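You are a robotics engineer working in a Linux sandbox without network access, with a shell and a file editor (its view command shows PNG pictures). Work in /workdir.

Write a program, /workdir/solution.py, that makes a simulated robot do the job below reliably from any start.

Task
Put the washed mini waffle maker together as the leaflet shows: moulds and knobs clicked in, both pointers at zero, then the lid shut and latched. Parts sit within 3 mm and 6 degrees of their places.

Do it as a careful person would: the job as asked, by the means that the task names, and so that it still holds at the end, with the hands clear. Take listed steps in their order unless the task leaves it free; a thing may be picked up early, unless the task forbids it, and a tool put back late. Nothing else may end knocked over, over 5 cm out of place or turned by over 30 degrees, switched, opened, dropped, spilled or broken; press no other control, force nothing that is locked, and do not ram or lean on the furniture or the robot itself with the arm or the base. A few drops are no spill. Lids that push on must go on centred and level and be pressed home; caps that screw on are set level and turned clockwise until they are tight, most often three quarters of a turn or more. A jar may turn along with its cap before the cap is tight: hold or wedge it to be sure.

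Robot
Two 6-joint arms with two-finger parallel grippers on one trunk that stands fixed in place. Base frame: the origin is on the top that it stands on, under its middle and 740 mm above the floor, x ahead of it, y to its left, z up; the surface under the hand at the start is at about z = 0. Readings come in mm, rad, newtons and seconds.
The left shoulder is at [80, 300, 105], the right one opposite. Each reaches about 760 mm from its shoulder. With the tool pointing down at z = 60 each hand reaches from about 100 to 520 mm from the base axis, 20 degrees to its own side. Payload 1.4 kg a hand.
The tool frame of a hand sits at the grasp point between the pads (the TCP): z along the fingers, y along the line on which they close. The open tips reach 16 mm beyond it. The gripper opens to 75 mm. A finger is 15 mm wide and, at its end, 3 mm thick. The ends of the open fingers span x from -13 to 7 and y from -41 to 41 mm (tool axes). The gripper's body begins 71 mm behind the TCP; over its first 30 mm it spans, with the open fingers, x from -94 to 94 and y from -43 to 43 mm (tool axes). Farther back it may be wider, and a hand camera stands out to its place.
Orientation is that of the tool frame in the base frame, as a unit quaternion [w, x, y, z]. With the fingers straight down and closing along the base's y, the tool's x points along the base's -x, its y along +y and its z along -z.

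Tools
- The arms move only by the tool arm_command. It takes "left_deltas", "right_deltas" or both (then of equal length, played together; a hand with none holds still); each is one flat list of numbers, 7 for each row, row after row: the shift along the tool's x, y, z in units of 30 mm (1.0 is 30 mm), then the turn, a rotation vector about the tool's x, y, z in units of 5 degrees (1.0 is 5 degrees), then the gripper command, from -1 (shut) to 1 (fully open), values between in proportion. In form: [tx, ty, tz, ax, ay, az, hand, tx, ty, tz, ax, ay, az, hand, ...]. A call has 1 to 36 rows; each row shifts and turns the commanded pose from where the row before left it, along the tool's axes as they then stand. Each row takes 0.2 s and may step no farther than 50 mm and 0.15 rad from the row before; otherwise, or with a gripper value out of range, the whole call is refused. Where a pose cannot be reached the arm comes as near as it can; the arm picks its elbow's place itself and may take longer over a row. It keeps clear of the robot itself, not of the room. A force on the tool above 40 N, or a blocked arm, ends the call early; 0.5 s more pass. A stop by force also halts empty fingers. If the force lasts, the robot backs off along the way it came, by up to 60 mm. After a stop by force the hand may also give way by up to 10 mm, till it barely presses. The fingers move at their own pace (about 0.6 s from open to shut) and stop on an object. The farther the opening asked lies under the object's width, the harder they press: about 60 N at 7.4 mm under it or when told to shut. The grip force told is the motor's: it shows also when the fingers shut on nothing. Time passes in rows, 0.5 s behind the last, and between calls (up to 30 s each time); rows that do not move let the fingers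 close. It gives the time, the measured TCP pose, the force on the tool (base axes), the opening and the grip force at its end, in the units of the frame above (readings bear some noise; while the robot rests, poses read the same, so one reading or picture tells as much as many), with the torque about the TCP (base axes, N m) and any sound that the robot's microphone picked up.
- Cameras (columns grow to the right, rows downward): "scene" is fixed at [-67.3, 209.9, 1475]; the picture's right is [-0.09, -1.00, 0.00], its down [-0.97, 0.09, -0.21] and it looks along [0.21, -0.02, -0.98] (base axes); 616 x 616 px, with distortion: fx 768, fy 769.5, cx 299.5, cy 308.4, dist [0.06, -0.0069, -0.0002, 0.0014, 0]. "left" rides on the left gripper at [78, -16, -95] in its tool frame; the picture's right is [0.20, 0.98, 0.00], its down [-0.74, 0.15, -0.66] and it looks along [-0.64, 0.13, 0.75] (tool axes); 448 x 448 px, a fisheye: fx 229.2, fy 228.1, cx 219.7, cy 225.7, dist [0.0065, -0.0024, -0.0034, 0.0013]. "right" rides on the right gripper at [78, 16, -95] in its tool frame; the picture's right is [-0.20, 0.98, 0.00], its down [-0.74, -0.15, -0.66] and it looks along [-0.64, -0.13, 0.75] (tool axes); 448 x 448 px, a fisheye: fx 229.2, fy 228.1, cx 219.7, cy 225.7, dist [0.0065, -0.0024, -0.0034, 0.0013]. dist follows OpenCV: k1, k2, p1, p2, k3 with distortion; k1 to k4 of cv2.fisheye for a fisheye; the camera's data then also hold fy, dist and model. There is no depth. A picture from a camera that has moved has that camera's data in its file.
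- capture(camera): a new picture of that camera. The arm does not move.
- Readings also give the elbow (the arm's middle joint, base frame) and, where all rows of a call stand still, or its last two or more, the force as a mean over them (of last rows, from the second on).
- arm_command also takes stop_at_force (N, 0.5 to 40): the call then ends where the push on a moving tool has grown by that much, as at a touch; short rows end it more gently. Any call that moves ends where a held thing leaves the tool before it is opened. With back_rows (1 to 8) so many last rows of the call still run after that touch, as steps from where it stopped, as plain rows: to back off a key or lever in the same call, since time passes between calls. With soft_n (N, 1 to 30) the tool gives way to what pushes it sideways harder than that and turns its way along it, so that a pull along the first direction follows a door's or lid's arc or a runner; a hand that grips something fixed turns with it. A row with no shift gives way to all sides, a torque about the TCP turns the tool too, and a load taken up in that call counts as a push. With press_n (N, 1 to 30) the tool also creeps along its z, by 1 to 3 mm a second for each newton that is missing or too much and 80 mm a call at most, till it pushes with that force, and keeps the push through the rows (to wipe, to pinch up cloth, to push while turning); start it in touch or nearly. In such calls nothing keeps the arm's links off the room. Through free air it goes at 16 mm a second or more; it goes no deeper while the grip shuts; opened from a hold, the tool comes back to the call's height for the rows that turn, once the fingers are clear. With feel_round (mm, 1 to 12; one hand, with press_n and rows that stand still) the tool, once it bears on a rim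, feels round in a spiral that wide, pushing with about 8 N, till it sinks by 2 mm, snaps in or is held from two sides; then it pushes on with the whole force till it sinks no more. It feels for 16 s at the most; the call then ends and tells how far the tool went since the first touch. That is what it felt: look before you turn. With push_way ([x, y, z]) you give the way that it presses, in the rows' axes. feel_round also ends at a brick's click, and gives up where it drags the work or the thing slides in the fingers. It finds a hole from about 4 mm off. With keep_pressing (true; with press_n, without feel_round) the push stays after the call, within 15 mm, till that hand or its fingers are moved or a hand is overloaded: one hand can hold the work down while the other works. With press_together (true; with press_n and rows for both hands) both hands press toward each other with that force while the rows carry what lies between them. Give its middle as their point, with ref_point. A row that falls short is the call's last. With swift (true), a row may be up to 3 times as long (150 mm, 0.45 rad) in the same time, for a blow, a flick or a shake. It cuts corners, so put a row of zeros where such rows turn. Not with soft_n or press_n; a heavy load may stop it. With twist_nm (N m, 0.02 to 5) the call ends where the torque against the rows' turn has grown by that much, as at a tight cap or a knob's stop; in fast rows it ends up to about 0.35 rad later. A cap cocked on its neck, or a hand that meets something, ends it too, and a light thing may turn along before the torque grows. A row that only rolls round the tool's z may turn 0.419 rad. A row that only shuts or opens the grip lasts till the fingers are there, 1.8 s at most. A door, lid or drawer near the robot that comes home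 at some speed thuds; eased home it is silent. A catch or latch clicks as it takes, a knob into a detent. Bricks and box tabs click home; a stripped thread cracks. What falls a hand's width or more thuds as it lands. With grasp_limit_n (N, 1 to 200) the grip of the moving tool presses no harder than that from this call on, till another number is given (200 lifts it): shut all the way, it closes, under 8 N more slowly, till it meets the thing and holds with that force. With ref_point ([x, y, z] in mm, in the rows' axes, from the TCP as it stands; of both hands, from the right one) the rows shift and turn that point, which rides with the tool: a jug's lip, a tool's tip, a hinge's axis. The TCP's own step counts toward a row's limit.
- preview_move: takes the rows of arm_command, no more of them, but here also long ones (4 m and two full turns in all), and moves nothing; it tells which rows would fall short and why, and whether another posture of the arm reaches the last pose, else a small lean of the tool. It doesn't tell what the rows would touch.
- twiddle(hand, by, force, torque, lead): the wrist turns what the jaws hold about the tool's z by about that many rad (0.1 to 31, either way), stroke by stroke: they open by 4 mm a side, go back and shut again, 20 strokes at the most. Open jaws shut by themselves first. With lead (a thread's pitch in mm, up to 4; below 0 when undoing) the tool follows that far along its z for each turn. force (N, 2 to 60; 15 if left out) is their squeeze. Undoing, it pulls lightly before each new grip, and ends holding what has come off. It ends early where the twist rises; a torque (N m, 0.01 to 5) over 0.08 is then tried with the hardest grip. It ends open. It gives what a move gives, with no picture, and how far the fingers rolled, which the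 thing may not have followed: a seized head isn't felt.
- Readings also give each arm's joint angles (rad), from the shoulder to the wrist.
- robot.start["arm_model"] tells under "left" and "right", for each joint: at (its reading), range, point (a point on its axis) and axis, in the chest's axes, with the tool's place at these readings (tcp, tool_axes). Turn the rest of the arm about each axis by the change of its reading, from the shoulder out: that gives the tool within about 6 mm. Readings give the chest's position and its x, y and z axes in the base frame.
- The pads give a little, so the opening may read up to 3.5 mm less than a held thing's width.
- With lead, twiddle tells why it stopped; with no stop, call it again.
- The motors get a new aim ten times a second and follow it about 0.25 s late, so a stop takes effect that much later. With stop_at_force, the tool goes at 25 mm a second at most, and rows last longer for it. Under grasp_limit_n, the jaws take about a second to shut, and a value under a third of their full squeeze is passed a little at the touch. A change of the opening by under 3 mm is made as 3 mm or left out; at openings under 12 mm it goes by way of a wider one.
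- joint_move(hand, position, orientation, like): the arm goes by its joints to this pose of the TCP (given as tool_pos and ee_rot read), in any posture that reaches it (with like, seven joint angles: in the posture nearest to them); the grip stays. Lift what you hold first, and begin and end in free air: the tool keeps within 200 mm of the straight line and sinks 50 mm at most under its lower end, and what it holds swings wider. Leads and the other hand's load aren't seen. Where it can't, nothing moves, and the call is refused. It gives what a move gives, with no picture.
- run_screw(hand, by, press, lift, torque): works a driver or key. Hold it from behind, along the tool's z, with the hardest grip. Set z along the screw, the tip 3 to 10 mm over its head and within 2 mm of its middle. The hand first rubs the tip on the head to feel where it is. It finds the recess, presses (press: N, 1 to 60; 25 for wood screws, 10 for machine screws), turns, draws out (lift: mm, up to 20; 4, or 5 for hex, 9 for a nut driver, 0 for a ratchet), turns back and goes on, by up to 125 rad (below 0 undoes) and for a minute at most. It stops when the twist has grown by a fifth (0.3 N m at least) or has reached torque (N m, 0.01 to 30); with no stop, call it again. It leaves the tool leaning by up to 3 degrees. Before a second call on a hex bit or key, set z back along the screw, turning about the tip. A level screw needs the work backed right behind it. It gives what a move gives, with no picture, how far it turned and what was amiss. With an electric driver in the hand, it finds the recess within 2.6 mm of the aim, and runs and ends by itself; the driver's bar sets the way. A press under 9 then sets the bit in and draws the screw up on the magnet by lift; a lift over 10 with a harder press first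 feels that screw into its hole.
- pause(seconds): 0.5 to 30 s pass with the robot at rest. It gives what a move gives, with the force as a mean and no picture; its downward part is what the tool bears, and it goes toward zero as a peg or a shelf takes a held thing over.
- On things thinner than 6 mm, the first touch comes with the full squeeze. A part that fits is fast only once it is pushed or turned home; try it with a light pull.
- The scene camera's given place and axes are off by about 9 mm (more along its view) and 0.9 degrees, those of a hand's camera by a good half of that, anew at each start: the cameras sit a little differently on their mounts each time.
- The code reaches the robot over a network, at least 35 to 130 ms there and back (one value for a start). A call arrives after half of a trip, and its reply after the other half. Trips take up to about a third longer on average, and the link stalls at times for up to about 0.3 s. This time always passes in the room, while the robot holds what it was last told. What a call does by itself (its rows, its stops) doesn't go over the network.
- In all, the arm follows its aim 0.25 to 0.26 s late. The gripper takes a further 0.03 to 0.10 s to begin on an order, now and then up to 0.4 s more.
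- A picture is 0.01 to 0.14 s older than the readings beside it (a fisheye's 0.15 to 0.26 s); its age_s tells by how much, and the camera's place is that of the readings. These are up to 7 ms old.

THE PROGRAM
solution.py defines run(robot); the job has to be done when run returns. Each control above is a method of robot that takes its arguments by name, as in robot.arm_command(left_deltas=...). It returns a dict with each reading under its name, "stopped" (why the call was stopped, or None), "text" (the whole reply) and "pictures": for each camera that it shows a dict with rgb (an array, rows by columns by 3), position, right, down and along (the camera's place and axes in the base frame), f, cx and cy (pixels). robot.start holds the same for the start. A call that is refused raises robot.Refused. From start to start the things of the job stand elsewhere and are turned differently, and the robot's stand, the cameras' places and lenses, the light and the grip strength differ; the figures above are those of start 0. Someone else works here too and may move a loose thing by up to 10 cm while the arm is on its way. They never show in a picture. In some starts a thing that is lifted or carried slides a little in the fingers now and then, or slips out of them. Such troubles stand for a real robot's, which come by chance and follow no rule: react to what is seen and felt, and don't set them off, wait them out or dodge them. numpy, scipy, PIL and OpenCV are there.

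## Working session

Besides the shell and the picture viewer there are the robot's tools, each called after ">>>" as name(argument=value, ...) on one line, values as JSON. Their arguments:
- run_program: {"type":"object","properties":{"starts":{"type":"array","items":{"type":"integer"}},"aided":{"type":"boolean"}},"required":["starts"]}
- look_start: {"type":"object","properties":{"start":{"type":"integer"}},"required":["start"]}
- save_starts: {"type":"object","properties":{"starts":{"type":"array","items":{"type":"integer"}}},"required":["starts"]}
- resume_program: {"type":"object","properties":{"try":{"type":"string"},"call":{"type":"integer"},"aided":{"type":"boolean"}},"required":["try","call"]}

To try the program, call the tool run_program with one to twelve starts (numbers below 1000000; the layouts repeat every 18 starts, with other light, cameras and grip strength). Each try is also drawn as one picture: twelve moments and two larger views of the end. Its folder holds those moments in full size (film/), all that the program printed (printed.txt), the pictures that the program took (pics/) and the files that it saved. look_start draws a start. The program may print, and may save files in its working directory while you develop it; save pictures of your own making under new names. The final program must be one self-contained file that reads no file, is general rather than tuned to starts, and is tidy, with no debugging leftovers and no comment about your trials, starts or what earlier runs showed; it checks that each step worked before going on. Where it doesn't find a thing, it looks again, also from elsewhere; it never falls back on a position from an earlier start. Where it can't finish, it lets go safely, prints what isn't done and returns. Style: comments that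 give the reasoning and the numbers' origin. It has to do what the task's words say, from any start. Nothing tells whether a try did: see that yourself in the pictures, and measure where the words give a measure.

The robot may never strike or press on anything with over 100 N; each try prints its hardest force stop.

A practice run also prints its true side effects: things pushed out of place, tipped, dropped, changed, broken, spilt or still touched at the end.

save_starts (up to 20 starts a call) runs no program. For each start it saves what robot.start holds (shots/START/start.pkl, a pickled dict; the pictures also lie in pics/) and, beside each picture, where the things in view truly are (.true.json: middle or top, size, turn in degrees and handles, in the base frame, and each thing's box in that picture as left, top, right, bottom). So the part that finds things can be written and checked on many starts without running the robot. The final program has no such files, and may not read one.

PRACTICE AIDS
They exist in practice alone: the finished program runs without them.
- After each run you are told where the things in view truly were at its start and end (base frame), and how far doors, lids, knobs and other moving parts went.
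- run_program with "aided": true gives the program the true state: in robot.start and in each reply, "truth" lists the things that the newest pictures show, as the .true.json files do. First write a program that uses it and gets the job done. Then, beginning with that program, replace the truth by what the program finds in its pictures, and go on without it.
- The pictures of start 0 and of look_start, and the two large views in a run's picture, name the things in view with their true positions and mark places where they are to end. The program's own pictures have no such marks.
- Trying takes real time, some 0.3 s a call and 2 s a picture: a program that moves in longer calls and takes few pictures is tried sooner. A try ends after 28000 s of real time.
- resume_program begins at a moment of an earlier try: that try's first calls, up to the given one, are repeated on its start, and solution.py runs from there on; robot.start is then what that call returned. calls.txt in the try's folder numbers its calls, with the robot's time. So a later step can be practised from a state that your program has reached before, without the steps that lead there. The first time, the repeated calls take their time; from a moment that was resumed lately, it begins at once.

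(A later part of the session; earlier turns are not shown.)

```bash
cd /workdir && cat src/80_job.py
```

```text
# --------------------------------------------------------------------------- the job

CRUISE = 105.0              # the tool's height on the way: a held part clears the maker by 25 mm
FIRM = 200                  # the pads hold by friction of 0.4, so a push of 25 N needs the full grip
GENTLE = 20
LID_GRIP = 25
WALL_ROOM = 158.0           # from the maker's middle: what the hand needs to ease the lid home
MOST_PULL = 38.0            # the maker may not end 50 mm from where it stood
# Places to look from, high over whatever lies on the table: distance and direction from the arm's
# foot, swing of the heading, pitch, height, opening. The openings differ for calibrate_mount.
SURVEY = [(210, 20, 0, -15, 135, 50), (175, -10, 80, 0, 125, 75), (210, -35, 0, -15, 135, 75), (230, -60, 0, 0, 135, 25),
          (250, -78, 0, 0, 135, 75), (410, -68, 0, 0, 135, 50), (470, -45, 45, 0, 150, 0),
          (490, -32, -20, 0, 160, 0), (380, -42, 0, 0, 135, 75), (260, 4, -4, 3, 130, 75)]
# Places to look at the maker from, in its frame: place, heading, pitch.
MAKER_VIEWS = [((0, -40, 130), 0, 12), ((-170, -50, 120), 15, 0), ((-60, -75, 120), -65, 0),
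               ((-30, -190, 110), 55, 0), ((10, -130, 170), 10, 25)]


def note(*words):
    pass


class Job:
    def __init__(self, robot):
        self.arm = Arm(robot, "left")
        self.room = Room(self.arm.foot)
        self.held = None            # the part in the fingers, in the tool's frame
        self.gripped = None         # its pose there when the fingers shut on it
        self.flap, self.latched = 0.0, False
        self.pulled = 0.0           # how far the maker has been drawn from the wall

    # ---- getting about

    def go(self, q, tolerance=np.inf):
        """Travel to q at a safe height. Where the direct way is tight, the wrist does its turning
        at a hub in front of the foot."""
        arm, solids = self.arm, self.room.solids()
        height = CRUISE + 35 * bool(self.room.lid)      # the shut lid stands 101 mm high
        up, down = arm.column(arm.q, height), arm.column(q + BACK_OFF, height)
        hub = arm.joints(tool_down((*(arm.foot + [280, -60]), CRUISE + 20), -12, 10))
        hubs = [np.r_[hub[:4], end[4:]] for end in (up[-1], down[-1])]
        best = (-np.inf, None)
        for stations in ([], hubs[:1], hubs[1:], hubs, [hub]):
            path = arm.across([up[-1], *stations, down[-1]], height)
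            free = [clearance(arm, at, max(arm.opening, arm.width), solids, self.held) for at in [up[-1]] + path]
            best = max(best, (min(free), path), key=lambda option: option[0])
            if min(free) >= min(10, free[0] - 0.5, free[-1] - 0.5):
                best = (min(free), path)
                break
        arm.settle(q, tolerance, up[1:] + best[1] + down[-2::-1])

    def reach(self, pose, margin=0.03):
        q = self.arm.joints(pose, margin)
        if q is None:
            raise Trouble("the arm does not reach (%.0f, %.0f, %.0f)" % tuple(pose[:3, 3]))
        return q

    def let_go(self, opening):
        """Take the load off the fingers, so that they don't jump, then open them."""
        self.arm.move([(self.arm.q_aim + self.arm.q) / 2, self.arm.q])
        self.arm.grip(opening)

    def look_from(self, place, heading, pitch):
        """A view from a pose, with more pitch if it takes that to reach; None if there's no room."""
        solids = self.room.solids()
        for extra in range(0, 30, 3):
            q = self.arm.joints(tool_down(place, heading, pitch + extra))
            if q is not None and clearance(self.arm, q, 75, solids, self.held) > 8:
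                self.go(q)
                return self.arm.look()
        return None

    def survey(self, aside=0):
        """Views of the whole bench; aside turns the hand, which changes its shadows and the glare."""
        views = []
        for radius, azimuth, swing, pitch, z, opening in SURVEY:
            self.arm.opening = opening if self.held is None else self.arm.opening
            place = carry(flat(*self.arm.foot, azimuth), (radius, 0, z))
            views.append(self.look_from(place, azimuth + swing + aside, pitch))
        return [view for view in views + [self.look_into_gap()] if view]

    def maker_views(self):
        """Views of the maker from several sides."""
        for place, heading, pitch in MAKER_VIEWS:
            view = self.look_from(carry(self.room.maker, place), yaw_of(self.room.maker) + heading, pitch)
            if view:
                yield view

    def look_into_gap(self):
        if self.room.gap is not None:
            self.arm.opening = 75
            return self.look_from((*(self.room.gap - [15, 0]), 125), -15, 12)

    # ---- getting to know the place

    def explore(self):
        arm, room = self.arm, self.room
        arm.sync()
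        views = self.survey()
        calibrate_mount(arm, views)
        room.maker = self.find_maker(views[-1])
        for _ in range(3):      # a maker that is moved meanwhile spoils the round
            near, sightings = [], []
            for view in self.maker_views():
                fit = Fit(lambda pose: [maker_sight(view, pose)], room.maker, (20, 20, 20, 5, 5, 5), (10, 6, 4, 3, 2, 2))
                if fit.share < 0.7:
                    fit = search_maker(view)
                if fit.share > 0.6:
                    near.append(view)
                    sightings.append((view.q, inv(fit.pose) @ view.camera))
                    room.maker, error = calibrate_arm(arm, sightings)
            note("calibrated", len(sightings), error)
            if len(sightings) > 2 and error < 2:
                break
        else:
            raise Trouble("the views of the maker do not agree")
        room.add_wall(*find_wall(views + near, room.maker)[1:])
        room.add_leaflets(*find_leaflets(views + near, room.maker, room.wall))
        note("maker", room.maker[:2, 3], yaw_of(room.maker), "wall", room.wall)
        for view in filter(None, views + near + [self.look_into_gap()]):
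            self.take_stock(view)
        note(*[(part.kind.name[:4], *part.pose[:2, 3].round(), round(part.weight, 1)) for part in room.loose])

    def find_maker(self, view):
        """Search for the maker in this view, and else from other places over the bench."""
        for x, y in ((330, 340), (380, 250), (280, 380), (300, 200)):
            fit = view and search_maker(view, self.room.seated, self.held)
            if fit and fit.share > 0.55 and fit.count > 60:
                return flat(*fit.pose[:2, 3], yaw_of(fit.pose))
            view = self.look_from((x, y, 130), 0, 3)
        raise Trouble("the waffle maker is not to be seen")

    def sight_maker(self, view):
        """The maker's pose as this view has it, or None if it isn't where it was. What is left of
        the arm's errors is the same for the maker and the fingers, so it drops out."""
        room = self.room
        fit = Fit(lambda pose: [maker_sight(view, pose, room.seated, self.held)], room.maker, (6, 6, 3, 1, 1, 1.5),
                  (10, 6, 4, 3, 2, 2))
        note("  maker", fit.share, fit.count, to_six(inv(room.maker) @ fit.pose) * [1, 1, 1, 57, 57, 57], fit.error[:3])
        if fit.share < 0.5 or fit.count < 30:
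            return None
        room.maker = flat(*fit.pose[:2, 3], yaw_of(fit.pose))
        return fit.pose

    def strays(self, view, kind):
        """What look like parts of this kind that lie unseated on the maker: on the rims, or on other
        parts. The maker has many edges, so these finds have no weight yet."""
        room, found = self.room, []
        known = [room.maker @ part.pose for part in room.seated if part.kind is kind]
        for z in (FLOOR + 2, FLOOR + 14):
            for part in find_parts(view, np.array(room.fixed + room.maker_solids()), z):
                x, y, _ = carry(inv(room.maker), part.pose[:3, 3])
                if (part.kind is kind and part.weight > 0.8 and -160 < x < 110 and -270 < y < 85 and
                        all(gap(part.pose, pose) > 12 for pose in known)):
                    found.append(Part(kind, part.pose))
        return found

    def take_stock(self, view, fresh=False, stray=None):
        """Add what a view shows to the list of loose parts. A fresh view outweighs older ones.
        Parts of the stray kind are looked for on the maker, too."""
        room = self.room
        blockers = room.standing()
        found = find_parts(view, blockers)
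        for part in self.strays(view, stray) if stray else ():
            if all(gap(part.pose, other.pose) > 20 or not other.on_maker for other in room.loose):
                room.loose.append(part)
        for part in room.loose if fresh else ():     # what should show and doesn't, has gone
            rim = part.outline() + [0, 0, part.kind.height]
            if (not part.on_maker and all(gap(part.pose, other.pose) > 25 for other in found) and view.shows(view.camera, rim).all() and
                    gap(part.pose, view.camera) < 170 and not hidden(blockers, view.camera[:3, 3], rim).any()):
                part.weight = min(part.weight / 3, 1.0)
        for part in found:
            if part.weight > SURE:
                room.rightmost = min(room.rightmost, part.pose[1, 3])
            rivals = [other for other in room.loose if distances(other.solid()[None], part.pose[None, :3, 3])[0] < 10
                      or distances(part.solid()[None], other.pose[None, :3, 3])[0] < 10]
            for other in rivals:
                if other.kind is part.kind:
                    agree = part.weight < 0.8 and gap(part.pose, other.pose) < 8
                    if other.weight > 2 * part.weight and (agree or not fresh):
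                        part.pose = other.pose
                    part.weight += other.weight
                    part.peak = max(part.weight, other.peak)
            if all(other.kind is part.kind or other.weight < part.weight or fresh and part.weight > 0.8
                   for other in rivals):
                room.loose = [other for other in room.loose if other not in rivals] + [part]
        return [part for part in found if part in room.loose]

    def inspect(self, part):
        """Look at a part from close by, from more than one side if need be. If it isn't there, it
        is struck off. One on the maker has to show in the same place from two sides."""
        room, sighted, sure = self.room, [], part.peak > SURE and not part.on_maker
        self.arm.opening = 75
        for q in viewpoints(self.arm, room, part.pose[:3, 3], 3):
            self.go(q)
            view = self.arm.look()
            found = self.strays(view, part.kind) if part.on_maker else self.take_stock(view, fresh=True)
            found = [seen for seen in found if seen.kind is part.kind and gap(seen.pose, part.pose) < 30]
            if not found and sure:      # steel may mirror its surroundings so that it takes a hint to see it
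                fit = fit_part(view, part.kind, part.pose, room.standing())
                note("  hint", part.kind.name, fit.share, fit.count, gap(fit.pose, part.pose))
                if fit.share > 0.55 and fit.count > 14:
                    part.pose, part.weight = flat(*fit.pose[:2, 3], yaw_of(fit.pose), fit.pose[2, 3]), 1.0
                    return part
            for seen in found:
                if not part.on_maker:
                    return seen
                if any(np.linalg.norm((seen.pose - other.pose)[:3, 3]) < 5 for other in sighted):
                    part.pose, part.weight = seen.pose, 1.0
                    return part
            sighted += found
            if not sure and not sighted:      # a faint find is worth only one look
                break
        room.loose = [other for other in room.loose if other is not part]
        return None

    # ---- one part

    def choose(self, kind, seat):
        """A loose part of this kind that has just been seen, and a plan for it."""
        arm, room = self.arm, self.room
        searches, tried = [0, -45, 45], []
        for _ in range(30):
            # Those on the maker or by its handle come first, then those that lie handy; faint finds are last.
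            handle = room.maker @ shift(y=-295)
            parts = sorted((part for part in room.loose if part.kind is kind and
                            all(gap(part.pose, pose) > 20 for pose in tried)),
                           key=lambda part: (not part.on_maker, part.weight < SURE, part.peak < SURE,
                                             gap(part.pose, handle) > 70, abs(polar(arm, part.pose[:3, 3])[0] - 330)))
            if not parts:
                if not searches:
                    break
                for view in self.survey(searches.pop(0)):
                    self.take_stock(view, fresh=True)
                for view in self.maker_views():
                    self.take_stock(view, fresh=True, stray=kind)
                continue
            part = next((part for part in parts if part.on_maker or
                         part.weight > SURE and plan_move(arm, room, part, seat, part).grip is not None), parts[0])
            part = self.inspect(part)
            if part is None:
                continue
            plan = plan_move(arm, room, part, seat, part)
            if plan.grip is not None:
                return part, plan
            if part.on_maker or not self.bring_near(part, seat):
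                tried.append(part.pose)
        return None, None

    def refit(self, part):
        """Measure a part again from where the hand hovers; returns how far it was off."""
        room, view = self.room, self.arm.look()
        solids = np.array(room.maker_solids())
        fit = fit_part(view, part.kind, part.pose, solids, (12, 8, 5, 3, 2, 2))
        if fit.share < 0.6:
            near = [pose for kind, pose, _ in candidates(view, part.pose[2, 3]) if kind is part.kind and gap(pose, part.pose) < 25]
            fit = max([fit] + [fit_part(view, part.kind, guess, solids)
                               for guess in [fit.pose] + [flat(*pose[:2, 3], yaw_of(part.pose), pose[2, 3]) for pose in near]],
                      key=lambda fit: fit.count)
        note("  refit", fit.share, fit.count, to_six(inv(part.pose) @ fit.pose) * [1, 1, 1, 57, 57, 57])
        if fit.share < (0.42 if part.kind is TROUGH else 0.5) or fit.count < 7:
            raise Trouble("the %s is not seen under the hand" % part.kind.name)
        off, part.pose = gap(part.pose, fit.pose), flat(*fit.pose[:2, 3], yaw_of(fit.pose), fit.pose[2, 3])
        return off

    def come_down(self, part, offset, opening):
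        """Bring the tool down to a pose in a part's frame, guided by the camera."""
        arm = self.arm
        arm.opening = opening
        self.go(arm.above(self.reach(part.pose @ offset), 22), 2)
        for _ in range(3):
            off = self.refit(part)
            q = self.reach(part.pose @ offset)
            arm.settle(arm.above(q, 22), 1)
            if off < 5:
                break
        if arm.descend(q)["stopped"] or arm.pose[2, 3] > arm.model(q)[2, 3] + 5.5:
            arm.snags.append(arm.model(q))
            raise Trouble("the fingers met something over the %s" % part.kind.name)

    def take_hold(self, part, pose, opening, pinch=True):
        arm = self.arm
        note("hold", part.kind.name, part.pose[:2, 3], opening, np.degrees(to_six(inv(part.pose @ tool_down((0, 0, 0))) @ pose)[3:]))
        self.come_down(part, inv(part.pose) @ pose, opening)
        if pinch:
            arm.grip(0, 6, grasp_limit_n=GENTLE)
            note("  gripped", arm.width)
            if arm.width < part.kind.half[0]:
                arm.snags.append(pose)
                raise Trouble("the fingers missed the %s" % part.kind.name)

    def bring_near(self, part, seat):
        """Move a part that no grasp suits to a handier place; returns whether there was a way."""
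        arm, room = self.arm, self.room
        drag = plan_drag(arm, room, part, lambda there: plan_move(arm, room, there, seat, part).grip is not None)
        if drag:
            self.drag(part, *drag)
            return True
        for pose, opening, squared in [] if room.overhangs(part) else holds(arm, room, part, to_lift=True)[:3]:
            held = Part(part.kind, inv(pose) @ squared)
            if free_spot(arm, room, held, 2 * part.kind.half[0] + 12) is not None:
                self.take_hold(part, pose, opening)
                self.held, self.gripped = held, held.pose
                room.loose.remove(part)
                self.put_back()
                return True
        return False

    def drag(self, part, pose, opening, pinch, way):
        arm = self.arm
        note("drag", way)
        self.take_hold(part, pose, opening, pinch)
        start, length = carry(arm.pose, TIP[:3, 3]), np.linalg.norm(way)
        for _ in range(8):
            left = length - (carry(arm.pose, TIP[:3, 3]) - start) @ way / length
            note("  left", left, carry(arm.pose, TIP[:3, 3])[2] - part.pose[2, 3], arm.force)
            if left < 5 or arm.press(3, way * min(left, 60) / length, int(min(left, 60) / 6) + 2)["stopped"]:
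                break
        part.pose = shift(*(carry(arm.pose, TIP[:3, 3]) - start)[:2]) @ part.pose
        if pinch:
            self.let_go(opening)
        arm.rise(25)

    def pick(self, part, plan):
        arm, kind = self.arm, part.kind
        self.come_down(part, spin(z=plan.turn) @ plan.grip, min(plan.width + 12, 75))
        off = to_six(inv(arm.pose) @ part.pose @ spin(z=plan.turn) @ plan.grip)
        arm.grip(0, 6, grasp_limit_n=FIRM if kind.clicks else GENTLE)
        note("  gripped", arm.width, off * [1, 1, 1, 57, 57, 57])
        if abs(arm.width + 1 - plan.width) > 3.5:
            raise Trouble("the fingers closed to %.1f mm on the %s" % (arm.width, kind.name))
        # The pads centre the part and square it; only what is off in their own plane remains.
        self.gripped = from_six(off * [1, 0, 1, 0, 1, 0]) @ inv(plan.grip)
        self.held = Part(kind, self.gripped)
        self.room.loose.remove(part)

    def sight_held(self, view):
        """Measure how the part sits in the fingers: it may slide and tip in the plane of the pads."""
        held, mount, pads = self.held, self.arm.mount, shift(z=12)
        inner = inv(pads) @ self.gripped

        # Only a mould shows enough edges to tell its distance from the camera; of the others it is
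        # taken that they slide downward if at all.
        spread = (4, 1, 4, 1, 5, 1) if held.kind is MOULD else (0.7, 0.7, 2.5, 1, 1.5, 2)

        def fit_from(start, rim):
            def sights(pose):
                return [(view, mount, moved(inner, part_sight(view, mount, held.kind, pose @ inner, rim=rim)[2]))]
            return Fit(sights, pads, spread, (6, 4, 3, 2, 2), start)

        fits = [fit_from(start, rim) for start in (pads, held.pose @ inv(inner)) for rim in held.kind.rims]
        if max(fit.share for fit in fits) < 0.55:
            fits += [fit_from(shift(x * spread[0], 0, z) @ pads, rim)
                     for x in (-1, 0, 1) for z in (-4, 0, 4, 8) for rim in held.kind.rims]
        fit = max(fits, key=lambda fit: fit.count)
        off = to_six(inv(pads) @ fit.pose)
        note("  held", fit.share, fit.count, len(fits), off * [1, 1, 1, 57, 57, 57])
        if (fit.share < (0.42 if held.kind is MOULD else 0.3) or abs(np.degrees(off[4])) > 6 or
                not held.kind.clicks and abs(off[2]) > 3.6):
            raise Trouble("the %s has shifted in the fingers" % held.kind.name)
        held.pose = fit.pose @ inner

    def line_up(self, goal):
        """Bring the held part HOVER over its seat; returns the joint angles that seat it and the
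        maker's pose."""
        arm, room = self.arm, self.room
        self.go(arm.above(self.reach(room.maker @ goal @ inv(self.held.pose)), 35), 3)
        for _ in range(6):
            view = arm.look()
            self.sight_held(view)
            maker = self.sight_maker(view)
            if maker is None:
                room.maker = self.find_maker(view)
                self.go(arm.above(self.reach(room.maker @ goal @ inv(self.held.pose)), 35), 3)
                continue
            q = self.reach(maker @ goal @ inv(self.held.pose))
            miss = to_six(inv(arm.model(arm.above(q, HOVER))) @ arm.pose)
            miss = max(np.linalg.norm(miss[:3]), 40 * np.linalg.norm(miss[3:]))     # 40 mm: a part's corner
            if miss > 0.7:
                arm.settle(arm.above(q, HOVER), 0.6 if miss < 10 else 1.5)
            if miss < 4:
                return q, maker
        raise Trouble("the %s does not come to rest over its seat" % self.held.kind.name)

    def put(self, plan):
        """Lower the held part into its seat, press it home if it clicks, and let go. A steel part is
        not pressed: that would only push the soft hand aside."""
        arm, kind = self.arm, self.held.kind
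        # A part that stays on the rim is tried a little nearer and farther: the camera judges that worst.
        for nudge in (0, -1.2, 1.2):
            q, maker = self.line_up(plan.goal @ shift(*nudge * plan.grip[:2, 0]))
            snaps = arm.snaps
            arm.descend(q)

            def offset():
                return to_six(inv(maker @ plan.goal) @ arm.pose @ self.held.pose) * [1, 1, 1, 57, 57, 57]
            note("  down", offset())
            if offset()[2] > 7.5:       # the rim is 4 mm high, and the parts are guided to about 1.5
                raise Trouble("the %s stays %.0f mm over its seat" % (kind.name, offset()[2]))
            if not kind.clicks:
                break
            for force in (12, 20, 25, 30):
                if arm.snaps == snaps:
                    arm.press(force)
                    note("  press", force, offset(), arm.snaps - snaps)
            arm.ease_off()
            if arm.snaps > snaps:
                break
            arm.rise(HOVER)
        else:
            raise Trouble("the %s does not go into its seat" % kind.name)
        self.release(plan.width + 8)

    def release(self, opening):
        self.arm.grip(opening)
        self.held = None
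        self.arm.rise(25)

    def close_views(self, part):
        """Views of a part in the maker, each with the part's seat as it shows there: the first from where
        the hand is, if that is over it, then from other sides."""
        arm, room = self.arm, self.room
        over = gap(arm.pose, room.maker @ part.pose) < 20
        for q in itertools.chain([None] * over, viewpoints(arm, room, (room.maker @ part.pose)[:3, 3], 3 - over)):
            if q is not None:
                arm.opening = 75
                self.go(q)
            view = arm.look()
            yield view, self.locate(view) @ part.pose

    def lie_of(self, part):
        """How a steel part lies in its seat's frame, or None if it isn't seen there. The rim of a tilted
        part is only some two pixels off, so a doubtful view is followed by others."""
        poses, total, weight = lies(part.kind), 0, 1e-6
        for view, seat in self.close_views(part):
            scores, share = rim_light(view, inv(seat) @ view.camera, part.kind, poses)
            total, weight = total + scores * share, weight + share
            note("  lie", share, scores[0], scores[1:].max(), poses[1 + scores[1:].argmax()][:3, 3])
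            if total[0] > 0.35 * weight and total[0] - total[1:].max() > 0.1:
                return poses[0]
        if np.max(total) < 0.3 * max(weight, 1):
            return None
        return poses[np.argmax(total - np.r_[0.02 * weight, np.zeros(len(poses) - 1)])]

    def reading_of(self, knob):
        """How far a seated knob's pointer is from zero (degrees): the mean of two views if the first is not near it."""
        turns = []
        for view, seat in self.close_views(knob):
            turn = pointer_of(view, view.camera, seat)[0]
            fit = fit_part(view, knob.kind, seat @ spin(z=turn), sink=0.3)
            note("  reading", fit.share, fit.count, turn, to_six(inv(seat) @ fit.pose) * [1, 1, 1, 57, 57, 57])
            if fit.share > 0.5 and fit.count > 15:
                turns.append(yaw_of(inv(seat) @ fit.pose))
                if len(turns) == 2 or abs(turns[0]) < 2:
                    break
        if not turns:
            raise Trouble("the %s is not seen on its shaft" % knob.kind.name)
        return np.mean(turns)

    def true_up(self, part):
        """See that a knob points to zero, or that a steel part lies flat in its seat. If not, take hold
        of it where it is and ease it there. A steel part that won't go in is taken out again."""
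        arm, room, kind = self.arm, self.room, part.kind
        for tries_left in range(5, -1, -1):
            lie = spin(z=self.reading_of(part)) if kind.clicks else self.lie_of(part)
            if lie is not None and lie[2, 3] == 0 and abs(yaw_of(lie)) < 3 + 2 * (tries_left < 3):     # the task allows 6
                return
            here = part.pose if lie is None else part.pose @ flat(*lie[:2, 3], yaw_of(lie))
            plan = plan_move(arm, room, Part(kind, room.maker @ here), part.pose)
            if plan.grip is None:
                break
            if not kind.clicks:     # after a trouble it is then set aside, or looked for
                self.held, self.gripped = Part(kind, inv(plan.grip)), inv(plan.grip)
            self.pinch(here @ spin(z=plan.turn) @ plan.grip, plan.width, 10, 2 * GENTLE if kind.clicks else GENTLE)
            if lie is None or not tries_left:
                break
            # The seat's wall stops a tilted part, so it may be moved a little too far.
            way = (room.maker @ part.pose - room.maker @ here)[:2, 3]
            arm.creep(way * max(1, 1.7 / (np.linalg.norm(way) + 1e-6)) * (not kind.clicks), -yaw_of(lie) * kind.clicks)
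            self.release(plan.width + 8)
        raise Trouble("the %s does not sit right" % kind.name)

    def put_back(self):
        """Set the held part down on a free spot. It may have slid in the fingers, so the last stretch is felt."""
        arm, held = self.arm, Part(self.held.kind, self.gripped)
        spot = free_spot(arm, self.room, held, min(arm.width + 12, 75))
        if spot is None:
            raise Trouble("there is no room to set the %s down" % held.kind.name)
        note("set down at", spot[:2, 3])
        q = self.reach(spot)
        self.go(arm.above(q, 30), 2)
        if arm.width < held.kind.half[0]:
            raise Trouble("the %s has slipped from the fingers" % held.kind.name)
        arm.descend(arm.above(q, 10))
        arm.press(3, rows=8)
        note("  set", arm.pose[:3, 3] - spot[:3, 3])
        self.room.loose.append(Part(held.kind, spot @ held.pose, 1.0))
        self.release(min(arm.width + 12, 75))

    def recover(self):
        """After a trouble, get the hand free and empty. If a part has slipped out, look for it."""
        arm, lost = self.arm, None
        if self.held is not None:
            arm.grip(0)
            if arm.width < self.held.kind.half[0]:
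                lost, self.held = Part(self.held.kind, arm.pose @ self.held.pose), None
        if self.held is None:
            arm.grip(min(arm.width + 10, 75))
        if arm.pose[2, 3] < CRUISE - 15:
            arm.rise(25)
        else:
            arm.sync()
        if self.held is not None:
            self.put_back()
        if lost is not None:
            note("LOST at", lost.pose[:3, 3], carry(inv(self.room.maker), lost.pose[:3, 3]))
            arm.opening = 75
            for q in viewpoints(arm, self.room, np.r_[lost.pose[:2, 3], FLOOR], 2):
                self.go(q)
                self.take_stock(arm.look(), fresh=True, stray=lost.kind)

    def install(self, kind, seat, placed=None):
        """Fill one seat, or check the part that has been placed in it, with further tries after a trouble."""
        troubled = False
        for _ in range(7):
            try:
                if troubled:
                    self.recover()
                troubled = False
                if placed is None:
                    if cramped(self.arm, self.room, kind, seat):
                        self.make_room()
                    part, plan = self.choose(kind, seat)
                    if part is None:
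                        break
                    note(kind.name, seat[:2, 3], "from", part.pose[:2, 3], "cost", plan.cost, "pitch", np.degrees(np.arccos(-plan.grip[2, 2])))
                    self.pick(part, plan)
                    self.put(plan)
                    placed = Part(kind, plan.goal)
                if kind is not MOULD:       # a mould that has snapped in can't sit wrong
                    self.true_up(placed)
                self.room.seated.append(placed)
                return
            except Trouble as trouble:
                print("Trying again:", trouble)
                note("TROUBLE", trouble)
                troubled, placed = True, placed if kind.clicks else None
        raise Trouble("a %s could not be put into its seat" % kind.name)

    def empty_seats(self):
        return [(kind, seat) for kind, seat in SEATS if all(gap(seat, part.pose) > 5 for part in self.room.seated)]

    def assemble(self):
        """Fill the seats in the leaflet's order; then look once more at the parts that merely stand in theirs."""
        for kind, seat in self.empty_seats():
            self.install(kind, seat)
        for part in [part for part in self.room.seated if not part.kind.clicks]:
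            self.room.seated.remove(part)
            self.install(part.kind, part.pose, part)
```

```bash
cd /workdir && cat src/85_lid.py
```

```text
    # ---- the lid and the latch

    def pinch(self, grip, width, play, force):
        """Take hold of the maker with the tool at this pose in its frame."""
        arm, room = self.arm, self.room
        arm.opening = width + play
        self.go(arm.above(self.reach(room.maker @ grip), 35), 3)
        for _ in range(3):
            before = room.maker
            q = self.reach(self.locate(arm.look()) @ grip)
            if gap(before @ grip, room.maker @ grip) < 10:
                break
            self.go(arm.above(q, 35), 3)
        arm.settle(arm.above(q, 25), 1)
        if arm.descend(q)["stopped"]:
            raise Trouble("the fingers met something at the maker")
        arm.grip(0, 6, grasp_limit_n=force)
        note("pinch", arm.width, to_six(inv(room.maker @ grip) @ arm.pose) * [1, 1, 1, 57, 57, 57])
        if not -4 < arm.width - width < 9:      # pads that stand askew read wider
            raise Trouble("the fingers closed to %.1f mm on the maker, not to %d" % (arm.width, width))

    def locate(self, view):
        """The maker's pose from a close view; if it isn't where it was, it is searched for."""
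        room = self.room
        maker = self.sight_knobs(view) if room.lid else self.sight_maker(view)
        if maker is None and room.lid:
            raise Trouble("the knobs of the shut maker are not where they were")
        if maker is None:
            maker = room.maker = self.find_maker(view)
        return maker

    def sight_knobs(self, view):
        """The maker's pose from its two knobs, which the shut lid doesn't hide, or None."""
        room = self.room
        knobs = [part for part in room.seated if part.kind.period == 360]
        span = gap(knobs[0].pose, knobs[1].pose)

        def sights(pose):
            marks = np.vstack([moved(knob.pose, part_sight(view, view.camera, knob.kind, pose @ knob.pose)[2])
                               for knob in knobs])
            return [(view, view.camera, marks)]

        spots = [pose[:3, 3] for kind, pose, _ in candidates(view, knobs[0].pose[2, 3]) if kind is TIMER]
        guesses = [flat(*(a + b)[:2] / 2, np.degrees(np.arctan2(b[0] - a[0], a[1] - b[1]))) @ shift(-knobs[0].pose[0, 3])
                   for a, b in itertools.permutations(spots, 2) if a[1] > b[1] and abs(np.linalg.norm(a - b) - span) < 6]
        fit = max((Fit(sights, guess, (6, 6, 1.5, 0.3, 0.3, 4), (6, 4, 3, 2, 2)) for guess in guesses + [room.maker]),
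                  key=lambda fit: fit.count)
        note("  knobs", fit.share, fit.count, len(guesses), to_six(inv(room.maker) @ fit.pose) * [1, 1, 1, 57, 57, 57])
        if fit.share < 0.5 or fit.count < 35:
            return None
        room.maker = flat(*fit.pose[:2, 3], yaw_of(fit.pose))
        return fit.pose

    def make_room(self):
        """Draw the maker from the wall by its handle, and square it to the wall, till the hand has room."""
        arm, room = self.arm, self.room
        for _ in range(2):
            if min(WALL_ROOM - (room.wall - room.maker[1, 3]), MOST_PULL - self.pulled) < 5:
                return
            self.pinch(handle_grasp(*plan_lid(arm, room)[0]), 42, 18, 2 * LID_GRIP)
            start, before = arm.pose, room.maker
            # The wrist gives way by some 6 mm before the maker follows.
            length = min(WALL_ROOM - (room.wall - before[1, 3]), MOST_PULL - self.pulled) + 6
            goals = [shift(y=-length) @ before @ spin(z=-max(yaw_of(before), 0)) @ handle_grasp(0, 4, skew)
                     for skew in range(0, 27, 2)]
            goal = next((goal for goal in goals if arm.joints(goal, 0.04) is not None), goals[-1])
            for trail in arm.follow(arm.line(start, goal, 6.0), 5, 45):
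                note("  pull", trail, arm.pose[:3, 3] - start[:3, 3], arm.force)
                # The maker trails its handle like a cart, so the way across turns it.
                x, y = carry(inv(before), [start[:3, 3], arm.pose[:3, 3]]).T[:2]
                room.maker = before @ flat(0, y[1] - y[0], np.degrees((x[0] - x[1]) / y[0]))
            self.let_go(60)
            arm.rise(35)
            self.locate(arm.look())
            self.pulled += before[1, 3] - room.maker[1, 3]

    def swing_lid(self):
        arm, room = self.arm, self.room
        way = plan_lid(arm, room)
        if way[-1, 0] < 150:
            raise Trouble("the hand has no room to shut the lid")
        self.pinch(handle_grasp(*way[0]), 42, 18, LID_GRIP)
        note("lid to", way[-1], way[:, 1].min(), way[:, 1].max(), way[:, 2].max())
        # Pads that stand askew twist the handle, so they squeeze less there.
        for trail in arm.follow([self.reach(room.maker @ handle_grasp(*step), -0.03) for step in way[1:]], 10,
                                force=np.interp(way[1:, 2], (0, 5), (LID_GRIP, 10))):
            x, y, z = carry(inv(room.maker @ HINGE) @ arm.pose, (-1, 0, 6))
            note("  lid", trail, "a", (np.degrees(np.arctan2(z, -y)) + 97.4) % 360 - 90, "r", np.hypot(y, z) - 194.9, "x", x, arm.force, arm.width)
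            room.lid = 180.0 * (y > 0)      # where it falls if it gets away
            if arm.width < 30:
                raise Trouble("the handle slipped from the fingers")
        if way[-1, 0] > 174:
            arm.press(3)
        self.let_go(60)
        arm.rise(35)

    def look_at_front(self):
        """Find the maker by its knobs, and see whether the lid hides the base's seats."""
        arm, room = self.arm, self.room
        arm.opening = 75
        for place, heading in (((-140, 10, 130), 80), ((-150, -20, 150), 45), ((-180, -30, 170), 20)):
            view = self.look_from(carry(room.maker, place), yaw_of(room.maker) + heading, 10)
            if view and self.sight_knobs(view) is not None:
                room.lid = 180.0 if self.sight_maker(view) is None else 0.0
                return
        raise Trouble("the maker's knobs are not to be seen")

    def lift_flap(self):
        """Raise the latch's flap by its sides, till the fingers would meet the lid."""
        arm, room = self.arm, self.room
        # Near its own foot the arm has no room for the camera behind the fingers, unless it turns aside.
        choice = first_clear(arm, room, flap_grasp, (0, 55), itertools.product((0, -8, -16, -24, -30), (25, 32, 18)), 42)
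        note("flap", choice)
        self.pinch(flap_grasp(self.flap, *choice), 30, 12, 30)
        angles = np.arange(56, self.flap, -8)[::-1]
        for trail in arm.follow([self.reach(room.maker @ flap_grasp(angle, *choice)) for angle in angles], 4, 55):
            x, y, z = carry(inv(room.maker @ LATCH) @ arm.pose, (2, 0, 10))
            note("  flap", trail, "a", np.degrees(np.arctan2(z, -x)) - 4.6, "r", np.hypot(x, z) - 25.1, "y", y, arm.force, arm.width)
            if arm.width < 24:
                raise Trouble("the latch's flap slipped from the fingers")
            self.flap = max(np.degrees(np.arctan2(z, -x)) - 5, 0)
        self.let_go(44)
        arm.rise(30)

    def push_flap(self):
        """Push the flap upright with the side of the shut fingers. Its catch resists over the last
        8 degrees, so the fingers aim beyond upright and the push grows till it clicks."""
        arm, room = self.arm, self.room
        choice = first_clear(arm, room, flap_push, (40, 90), itertools.product((90, -90, -70, 70, -50, 50), (14, 22)), 0)
        first = shift(-7) @ flap_push(40, *choice)
        arm.opening = 0
        self.go(arm.above(self.reach(room.maker @ first), 35), 3)
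        q = self.reach(self.locate(arm.look()) @ first)
        arm.settle(arm.above(q, 25), 1.5)
        arm.descend(q)
        clicks = arm.clicks
        for trail in arm.follow([self.reach(room.maker @ flap_push(angle, *choice)) for angle in range(40, 90, 8)], 3, 45):
            note("  push", trail, carry(inv(room.maker) @ arm.pose @ inv(flap_push(90, *choice)), (-118, 0, 77)), arm.force)
        # Each joint's command now gains by what that joint lacks, some 1.5 N a call, so the soft wrist keeps its lean.
        beyond = self.reach(room.maker @ shift(10) @ flap_push(90, *choice))
        for _ in range(30):
            home = arm.clicks > clicks          # one more push takes it right home
            arm.move(list(np.linspace(arm.q_aim, arm.q_aim + 0.7 * (beyond - arm.q), 4)[1:]))
            note("  lean", carry(inv(room.maker) @ arm.pose @ inv(flap_push(90, *choice)), (-118, 0, 77)), np.degrees(np.arcsin((inv(room.maker) @ arm.pose)[0, 2])), arm.force)
            if home or np.linalg.norm(arm.force) > 34 or gap(arm.pose, arm.model(beyond)) < 1.5:    # the robot stops at 40 N
                break
        resisted = np.linalg.norm(arm.force) > 10
        self.let_go(0)
        self.latched = arm.clicks > clicks
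        self.flap = 80.0 if self.latched or resisted else 0.0       # else it wasn't in the way
        arm.slide(room.maker[:3, 0] * -20, 3)
        arm.rise(30)
        if not self.latched:
            raise Trouble("the latch did not click")

    def close(self):
        """Shut the lid and latch it; each round begins with what the last look has shown."""
        room, troubled = self.room, False
        for _ in range(7):
            try:
                if troubled:
                    self.recover()
                    self.look_at_front()
                troubled = False
                if not room.lid:
                    self.make_room()
                    self.swing_lid()
                    self.look_at_front()
                elif self.flap < 35:
                    self.lift_flap()
                else:
                    self.push_flap()
                    return
            except Trouble as trouble:
                print("Trying again:", trouble)
                note("TROUBLE", trouble)
                troubled = True
        raise Trouble("the lid could not be shut and latched")

    # ---- the end

    def withdraw(self):
        """Let go of anything held, and take the hand away from the maker."""
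        self.recover()
        self.arm.opening = 75
        self.go(self.reach(tool_down((*(self.arm.foot + [250, -130]), 150), -25, 15)))

    def undone(self):
        missing = [kind.name for kind, _ in self.empty_seats()]
        return (["%s (%d) not seated" % (name, missing.count(name)) for name in dict.fromkeys(missing)] +
                ["lid not shut"] * (not self.room.lid) + ["lid not latched"] * (not self.latched))


def run(robot):
    job = Job(robot)
    for steps in ((job.explore, job.assemble, job.close), (job.withdraw,)):
        try:
            for step in steps:
                step()
        except Trouble as trouble:
            print("Stopped:", trouble)
    print("Not done: " + ", ".join(job.undone()) if job.undone() else "Done: all parts seated, lid shut and latched.")
```

```bash
cd /workdir && cat src/10_geometry.py src/20_arm.py
```

```text
import itertools

import cv2
import numpy as np
from scipy.ndimage import gaussian_filter1d, maximum_filter1d
from scipy.optimize import least_squares
from scipy.spatial.transform import Rotation


class Trouble(Exception):
    """A step did not work; the text says what was seen or felt."""


# --------------------------------------------------------------------------- geometry
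# Poses are 4x4 matrices. Lengths are in mm; angles are in degrees unless marked as rad.

def rot(vector):
    """Rotation matrix of a rotation vector (rad)."""
    return cv2.Rodrigues(np.asarray(vector, float).reshape(3, 1))[0]


def frame(turn=np.eye(3), place=(0, 0, 0)):
    pose = np.eye(4)
    pose[:3, :3], pose[:3, 3] = turn, place
    return pose


def shift(x=0.0, y=0.0, z=0.0):
    return frame(place=(x, y, z))


def spin(x=0.0, y=0.0, z=0.0):
    return frame(rot(np.radians([x, y, z])))


def inv(pose):
    return frame(pose[:3, :3].T, -pose[:3, :3].T @ pose[:3, 3])


def carry(pose, points):
    return np.asarray(points, float) @ pose[:3, :3].T + pose[:3, 3]


def from_six(six):
    """Pose from a shift and a rotation vector (rad)."""
    return frame(rot(six[3:]), six[:3])


def to_six(pose):
    return np.r_[pose[:3, 3], Rotation.from_matrix(pose[:3, :3]).as_rotvec()]


def yaw_of(pose):
    return np.degrees(np.arctan2(pose[1, 0], pose[0, 0]))


def wrap(angle, period=360.0):
    return (angle + period / 2) % period - period / 2


def flat(x, y, yaw=0.0, z=0.0):
    """Pose of a thing that stands level."""
    return shift(x, y, z) @ spin(z=yaw)


def gap(a, b):
    """Level distance between two poses."""
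    return float(np.hypot(*(a[:2, 3] - b[:2, 3])))


def tool_down(place, yaw=0.0, pitch=0.0):
    """Tool pose with the fingers down, swung forward by pitch toward the heading yaw.
    The hand's camera then sits behind the fingers and looks along the heading."""
    return flat(place[0], place[1], yaw, place[2]) @ spin(y=180 - pitch)

# A solid is a box with rounded upright edges, as a row: the inverse of its middle's pose (12),
# its half sizes (3) and the radius of the rounding.

def solid(pose, xs, ys, zs, radius=0.0):
    low, high = np.array([xs, ys, zs], float).T
    return np.r_[inv(pose @ shift(*(low + high) / 2))[:3].ravel(), (high - low) / 2, radius]


def within(solids, points):
    """The points in the axes of each solid."""
    rows = solids[:, :12].reshape(-1, 3, 4)
    return points @ rows[:, :, :3].transpose(0, 2, 1) + rows[:, None, :, 3]


def distances(solids, points):
    """Distance of each point from the nearest solid; negative inside one."""
    def corner(a, b):
        return np.hypot(np.maximum(a, 0), np.maximum(b, 0)) + np.minimum(np.maximum(a, b), 0)
    beyond, radius = np.abs(within(solids, points)) - solids[:, None, 12:15], solids[:, 15, None]
    return corner(corner(beyond[..., 0] + radius, beyond[..., 1] + radius) - radius, beyond[..., 2]).min(0)


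def hidden(solids, eye, points):
    """Which points lie behind a solid as seen from the eye."""
    if not len(solids):
        return np.zeros(len(points), bool)
    start, half = within(solids, points), solids[:, None, 12:15]
    way = within(solids, eye[None]) - start + 1e-9
    a, b = (-half - start) / way, (half - start) / way
    enter, leave = np.minimum(a, b).max(2), np.maximum(a, b).min(2)
    return ((enter < leave) & (leave > 0) & (enter < 1)).any(0)



# --------------------------------------------------------------------------- the arms

JOINTS = [0, 1, 3, 4, 5, 6]     # the readings list seven angles; the third is not a joint
# Friction lets each joint rest up to this far behind its command (rad). A joint that is always
# eased in from the same side lags by the same amount, so the tool repeats to about 0.5 mm.
# The elbow comes from the other side than the shoulder: their lags then cancel at the tool.
APPROACH = np.array([1, 1, -1, 1, 1, 1])
DEAD_BAND = np.array([0.006, 0.024, 0.013, 0.019, 0.016, 0.016])
BACK_OFF = -APPROACH * np.array([0.020, 0.060, 0.045, 0.050, 0.045, 0.045])
EASE = (0.6, 0.3, 0.13, 0.05, 0.015, 0.0)
STRAIGHT_ELBOW = 0.42           # rad; the arm is stretched out at 0.24
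# The robot keeps these points of the hand (x, y, z) so far from the axis of the shoulder's housing,
# which stands 34 mm ahead of the foot's axis between z = 52 and 122 (measured with preview_move).
GUARDED = np.array([(74, -16, -92, 55), (-77, 29, -79, 73), (-65, -24, -77, 72), (-13, 40, -63, 58),
                    (-10, -43, -72, 54), (-3, -21, -16, 60), (-3, 21, -16, 60)], float)
MIRROR = np.diag([1.0, -1.0, 1.0, 1.0])
LEFT_MOUNT = frame(rot(np.radians([-34.4, -28.0, 74.8])), (78, -16, -95.5))
MOUNT = {"left": LEFT_MOUNT, "right": MIRROR @ LEFT_MOUNT @ np.diag([-1.0, 1.0, 1.0, 1.0])}


class Kinematics:
    """The arm as its motors see it, from robot.start["arm_model"]."""

    def __init__(self, model, chest):
        self.rest = np.array(model["at"])[JOINTS]
        self.limits = np.array(model["range"])[JOINTS]
        self.limits[2, 0] = STRAIGHT_ELBOW
        self.points = np.array(model["point"])[JOINTS] + chest
        axes = np.array(model["axis"])[JOINTS]
        self.axes = axes / np.linalg.norm(axes, axis=1, keepdims=True)
        u, _, vt = np.linalg.svd(np.array(model["tool_axes"]).T)
        self.tool = frame(u @ vt, np.array(model["tcp"]) + chest)

    def chain(self, q):
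        """The tool's pose, and each joint's axis with a point on it."""
        turn, place = np.eye(3), np.zeros(3)
        axes, points = np.zeros((6, 3)), np.zeros((6, 3))
        for i in range(6):
            axes[i], points[i] = turn @ self.axes[i], turn @ self.points[i] + place
            turn = turn @ rot(self.axes[i] * (q[i] - self.rest[i]))
            place = points[i] - turn @ self.points[i]
        return frame(turn, place) @ self.tool, axes, points

    def forward(self, q, jacobian=False):
        pose, axes, points = self.chain(q)
        if jacobian:
            return pose, np.vstack([np.cross(axes, pose[:3, 3] - points).T, axes.T])
        return pose

    def inverse(self, pose, q):
        """Joint angles near q that give the pose, or None."""
        weight = np.array([1, 1, 1, 200, 200, 200.0])       # 200 mm: the wrist's length
        for _ in range(25):
            now, jacobian = self.forward(q, True)
            turn = Rotation.from_matrix(pose[:3, :3] @ now[:3, :3].T).as_rotvec()
            error = np.r_[pose[:3, 3] - now[:3, 3], turn] * weight
            if np.abs(error).max() < 0.01:
                return q
            jacobian *= weight[:, None]
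            step = np.linalg.solve(jacobian.T @ jacobian + 4 * np.eye(6), jacobian.T @ error)
            q = q + step * min(1.0, 0.4 / np.abs(step).max())
            q[2] = max(q[2], 0.27)                          # keep the elbow up
        return None

    def room(self, q):
        """Least distance of a joint from its limit (rad)."""
        return min((q - self.limits[:, 0]).min(), (self.limits[:, 1] - q).min())


class Arm:
    """One arm with its gripper and camera.

    The motors' readings are off by a constant for each joint and a small lean of the base, and
    the camera is off on its mount. These are measured from pictures; every pose that goes in or
    out of this class is a true one.
    """

    def __init__(self, robot, hand):
        self.robot, self.hand = robot, hand
        self.kin = Kinematics(robot.start["arm_model"][hand], np.array(robot.start["chest position"]))
        self.foot = self.kin.points[0, :2]
        self.offsets, self.base, self.mount = np.zeros(6), np.eye(4), MOUNT[hand]
        self.lag = APPROACH * DEAD_BAND
        self.opening, self.snaps, self.clicks = 75.0, 0, 0
        self.q = self.kin.rest
        self.aim = self.q_aim = None        # the command, which rows are relative to
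        self.cut_short = False              # whether the robot has altered the command
        self.snags = []                     # poses at which the fingers did not get down to a part or missed it
        self.read(robot.start)

    # ---- model

    def model(self, q):
        return self.base @ self.kin.forward(q + self.offsets)

    @property
    def pose(self):
        return self.model(self.q)

    def joints(self, pose, margin=0.07):
        """Joint angles for a true pose, or None. The margin leaves room for BACK_OFF."""
        guess = self.kin.rest.copy()
        way = pose[:2, 3] - self.foot
        guess[0] = -np.arctan2(way[1], way[0])
        guess[5] = np.radians(wrap(np.degrees(guess[0] + np.arctan2(-pose[0, 1], pose[1, 1]))))
        q = self.kin.inverse(inv(self.base) @ pose, guess)
        if q is None or self.kin.room(q - self.offsets) < margin:
            return None
        return q - self.offsets

    def leeway(self, q):
        """How far the hand is from the zone round the shoulder that the robot bars it from."""
        x, y, z = carry(spin(z=np.degrees(q[0])) @ shift(*-self.foot) @ self.kin.forward(q), GUARDED[:, :3]).T
        return (np.linalg.norm([x - 34, y, z - np.clip(z, 52, 122)], axis=0) - GUARDED[:, 3]).min()

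    def outward(self, pose):
        """The level direction from the foot to a pose, and how far the pose lies inside 170 mm from the foot."""
        way = np.r_[pose[:2, 3] - self.foot, 0]
        return way / np.linalg.norm(way), max(170 - np.linalg.norm(way), 0)

    def above(self, q, height):
        """Joint angles that lie this high over q and from which shoulder and elbow alone, each
        going its APPROACH way, bring the tool straight down to q."""
        for _ in range(4):
            pose, jacobian = self.kin.forward(q + self.offsets, True)
            way = pose[:2, 3] - self.foot
            out = way @ jacobian[:2, 1:3] / np.linalg.norm(way)
            step = np.array([0, -1, np.clip(out[0] / out[1], 0, 0.6), 0, 0, 0])
            q = q + step * height / 4 / (jacobian[2] @ step)
        return q

    # ---- calls to the robot

    def call(self, control, **arguments):
        try:
            return self.read(getattr(self.robot, control)(**arguments))
        except self.robot.Refused as refusal:
            raise Trouble("the robot refused a move: %s" % refusal)

    def read(self, reply):
        self.reply = reply
        w, x, y, z = reply[self.hand + "_ee_rot"]
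        self.reading = frame(Rotation.from_quat([x, y, z, w]).as_matrix(), reply[self.hand + "_tool_pos"])
        angles = np.array(reply[self.hand + "_joint angles"])[JOINTS]
        q = self.kin.inverse(self.reading, angles)      # the tool's place is the steadier reading
        self.q = angles if q is None else q
        self.width = reply[self.hand + "_gripper_width"]
        self.force = np.array(reply[self.hand + "_wrist_force"])
        heard = reply.get("text", "").partition("heard:")[2].partition("\n")[0]
        self.snaps += "snap" in heard
        self.clicks += "click" in heard
        return reply

    def sync(self):
        """Make the command known again: stops and presses move it. Needs free air.
        Close to its shoulder the robot refuses this, so the hand then draws outward first."""
        for _ in range(5):
            q = np.clip(self.q, self.kin.limits[:, 0] + 0.01, self.kin.limits[:, 1] - 0.01)
            self.aim, self.q_aim, self.cut_short = self.kin.forward(q), q, False
            x, y, z, w = Rotation.from_matrix(self.aim[:3, :3]).as_quat()
            try:
                return self.call("joint_move", hand=self.hand, position=self.aim[:3, 3].tolist(),
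                                 orientation=[float(w), float(x), float(y), float(z)])
            except Trouble:
                self.slide(self.outward(self.pose)[0] * 15 + [0, 0, 8], 2)
        raise Trouble("the robot finds no way for the %s arm" % self.hand)

    def send(self, steps, **options):
        """Play steps, each a shift and a rotation vector in the tool's axes, with the present opening."""
        grip = np.clip(self.opening / 37.5 - 1, -1, 1)
        rows = [[*step[:3] / 30, *np.degrees(step[3:]) / 5, grip] for step in steps]
        for i in range(0, len(rows), 36):
            reply = self.call("arm_command", **{self.hand + "_deltas": np.ravel(rows[i:i + 36]).tolist()}, **options)
            self.cut_short |= "out of reach" in reply["text"]
            if reply["stopped"]:
                self.aim, self.q_aim = self.reading, self.q
                break
        return reply

    def play(self, path, **options):
        """Command a list of joint angles, a row for each, or more where the step is long."""
        steps = []
        for q in path:
            q = np.clip(q, self.kin.limits[:, 0] + 0.005, self.kin.limits[:, 1] - 0.005)
            six = to_six(inv(self.aim) @ self.kin.forward(q))
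            count = int(max(np.linalg.norm(six[:3]) / 42, np.linalg.norm(six[3:]) / 0.13)) + 1
            for between in np.linspace(self.q_aim, q, count + 1)[1:]:
                pose = self.kin.forward(between)
                steps.append(to_six(inv(self.aim) @ pose))
                self.aim = pose
            self.q_aim = q
        return self.send(steps, **options)

    def move(self, path, **options):
        """Play a path through free air."""
        reply = self.play(path, **options)
        if reply["stopped"]:
            raise Trouble("the %s arm was stopped: %s" % (self.hand, reply["stopped"]))
        if self.cut_short:
            self.sync()
        return reply

    def grip(self, opening, rows=3, **options):
        self.opening = opening
        return self.send(np.zeros((rows, 6)), **options)

    # ---- moves

    def line(self, start, goal, step=12.0):
        """Joint path along a straight line between two true poses."""
        six = to_six(inv(start) @ goal)
        count = int(max(np.linalg.norm(six[:3]) / step, np.linalg.norm(six[3:]) / 0.1)) + 1
        path = [self.joints(start @ from_six(six * (i + 1) / count), 0.0) for i in range(count)]
        return [q for q in path if q is not None]

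    def raised(self, q, height):
        """q lifted to at least this height; where the wrist is at its limit the tool tips up.
        Near the foot the way slants outward, away from the shoulder, once it is over the parts."""
        pose = self.model(q)
        if pose[2, 3] >= height:
            return q
        way, inside = self.outward(pose)
        lifted = shift(*way[:2] * np.clip(2 * (height - max(pose[2, 3], 44)), 0, inside), height - pose[2, 3]) @ pose
        high = self.kin.inverse(inv(self.base) @ lifted, q + self.offsets)
        if high is not None and self.kin.room(high - self.offsets) > 0.01:
            return high - self.offsets
        if not inside:
            return self.above(q, height - pose[2, 3])
        for share in np.r_[np.linspace(0.2, 1, 5), 1]:      # by the three big joints alone
            miss = (pose + share * (lifted - pose) - self.model(q))[:3, 3]
            q = q + np.r_[np.linalg.solve(self.kin.forward(q + self.offsets, True)[1][:3, :3], miss), 0, 0, 0]
        return q

    def column(self, q, height):
        """Path from q straight up to the height."""
        return [q] + [self.raised(q, level) for level in np.arange(height, self.model(q)[2, 3], -15.0)[::-1]]

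    def across(self, stations, height):
        """Path through these joint angles that nowhere sinks under the height."""
        return [self.raised(q, height) for a, b in zip(stations, stations[1:])
                for q in np.linspace(a, b, int(np.abs(b - a).max() / 0.09) + 2)[1:]]

    def settle(self, q, tolerance=np.inf, path=None):
        """Come to rest at q from the APPROACH side, learning the lag until the tool is within
        tolerance. The path, if any, leads to where the approach begins."""
        for attempt in range(5):
            back = q + BACK_OFF
            if attempt or path is None:
                path = [(self.q_aim + back) / 2]
            self.move(path + [back, back] + [q + self.lag + (BACK_OFF - self.lag) * e for e in EASE])
            miss = np.linalg.norm(self.pose[:3, 3] - self.model(q)[:3, 3])
            if miss > 25:
                raise Trouble("the %s hand stays %.0f mm from its aim" % (self.hand, miss))
            usual = APPROACH * DEAD_BAND
            self.lag = np.clip(self.lag + 0.7 * (q - self.q), usual - 0.02, usual + 0.02)
            if miss < tolerance * (1 + attempt / 4):
                return
            if miss > 8:        # more than friction accounts for
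                self.sync()

    def descend(self, q, **options):
        """From a settled pose given by above(), go down to q: the other joints stay stuck."""
        start, goal = self.q_aim.copy(), self.q_aim.copy()
        goal[1:3] = (q + self.lag)[1:3]
        return self.play([goal + (start - goal) * e for e in (0.85, 0.65, 0.45) + EASE[1:]], **options)

    def follow(self, path, slack, most=30.0, force=None):
        """Go along a joint path under a load; yields after each call how far the tool trails (mm).
        The soft wrist gives way to the load, so the three big joints put the command ahead by what
        the tool trailed, up to most. While it trails by more than slack, a point is tried again."""
        lead, last = np.zeros(3), self.q
        for i, q in enumerate(path):
            friction, last = DEAD_BAND * np.tanh((q - last) / 0.004), q
            jacobian = self.kin.forward(q + self.offsets, True)[1]
            options = {} if force is None else {"grasp_limit_n": float(force[i])}
            for _ in range(3):
                goal = q + friction + np.r_[np.linalg.solve(jacobian[:3, :3], lead), 0, 0, 0]
                self.move(list(np.linspace(self.q_aim, goal, 4)[1:]), **options)
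                trail = self.model(q)[:3, 3] - self.pose[:3, 3]
                lead = 0.95 * lead + 0.7 * trail
                lead *= min(1, most / np.linalg.norm(lead))
                yield np.linalg.norm(trail)
                if np.linalg.norm(trail) < slack:
                    break

    def creep(self, way, turn):
        """Shift the tool by a few millimetres in the level, or turn it by a few degrees about the vertical.
        Only the foot's joint and the wrist's pitch and roll move, which leaves the height alone.
        Their command runs ahead, step by step, till friction gives and the readings follow."""
        start, joints = self.pose, [0, 3, 5]
        weight = np.array([1, 1, 40.0])         # 40 mm: a part's corner
        jacobian = self.kin.forward(self.q + self.offsets, True)[1][np.ix_([0, 1, 5], joints)] * weight[:, None]
        wanted = np.r_[way, np.radians(turn)] * weight
        for _ in range(10):
            left = wanted - np.r_[(self.pose - start)[:2, 3], np.radians(yaw_of(self.pose @ inv(start)))] * weight
            note("    creep", left, self.pose[2, 3] - start[2, 3])
            if left @ wanted < 0.15 * wanted @ wanted:
                return
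            step = np.zeros(6)
            step[joints] = np.linalg.solve(jacobian, left * min(1, 2.5 / np.linalg.norm(left)))
            self.move([self.q_aim + step] * 2)

    def slide(self, way, rows=1, **options):
        """Shift the command by way (base axes), in so many rows."""
        return self.send([np.r_[self.pose[:3, :3].T @ way / rows, 0, 0, 0]] * rows, **options)

    def press(self, force, way=(0, 0, 0), rows=5, **options):
        """Bear straight down with the force, while the command shifts by way."""
        down = self.pose[:3, :3].T @ [0, 0, -1]
        return self.slide(np.array(way, float), rows, press_n=force, push_way=down.tolist(), **options)

    def ease_off(self):
        """Take a hard push off the tool, or the fingers would shoot down as they open."""
        for _ in range(3):
            self.press(3)
            note("    eased", self.force)
            if self.force[2] < 14:      # the joints' friction alone reads up to that
                break

    def rise(self, height):
        """Lift by this much. After a press the command lies deep below the tool, so it is raised
        in steps until the readings follow."""
        goal = self.pose[2, 3] + height
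        for _ in range(14):
            if self.pose[2, 3] > goal:
                break
            way, inside = self.outward(self.pose)
            self.slide(way * min(inside, 20) * (self.pose[2, 3] > 40) + [0, 0, 16], 2)
        self.sync()

    def look(self):
        return View(self, self.robot.capture(camera=self.hand)["pictures"][self.hand])
```

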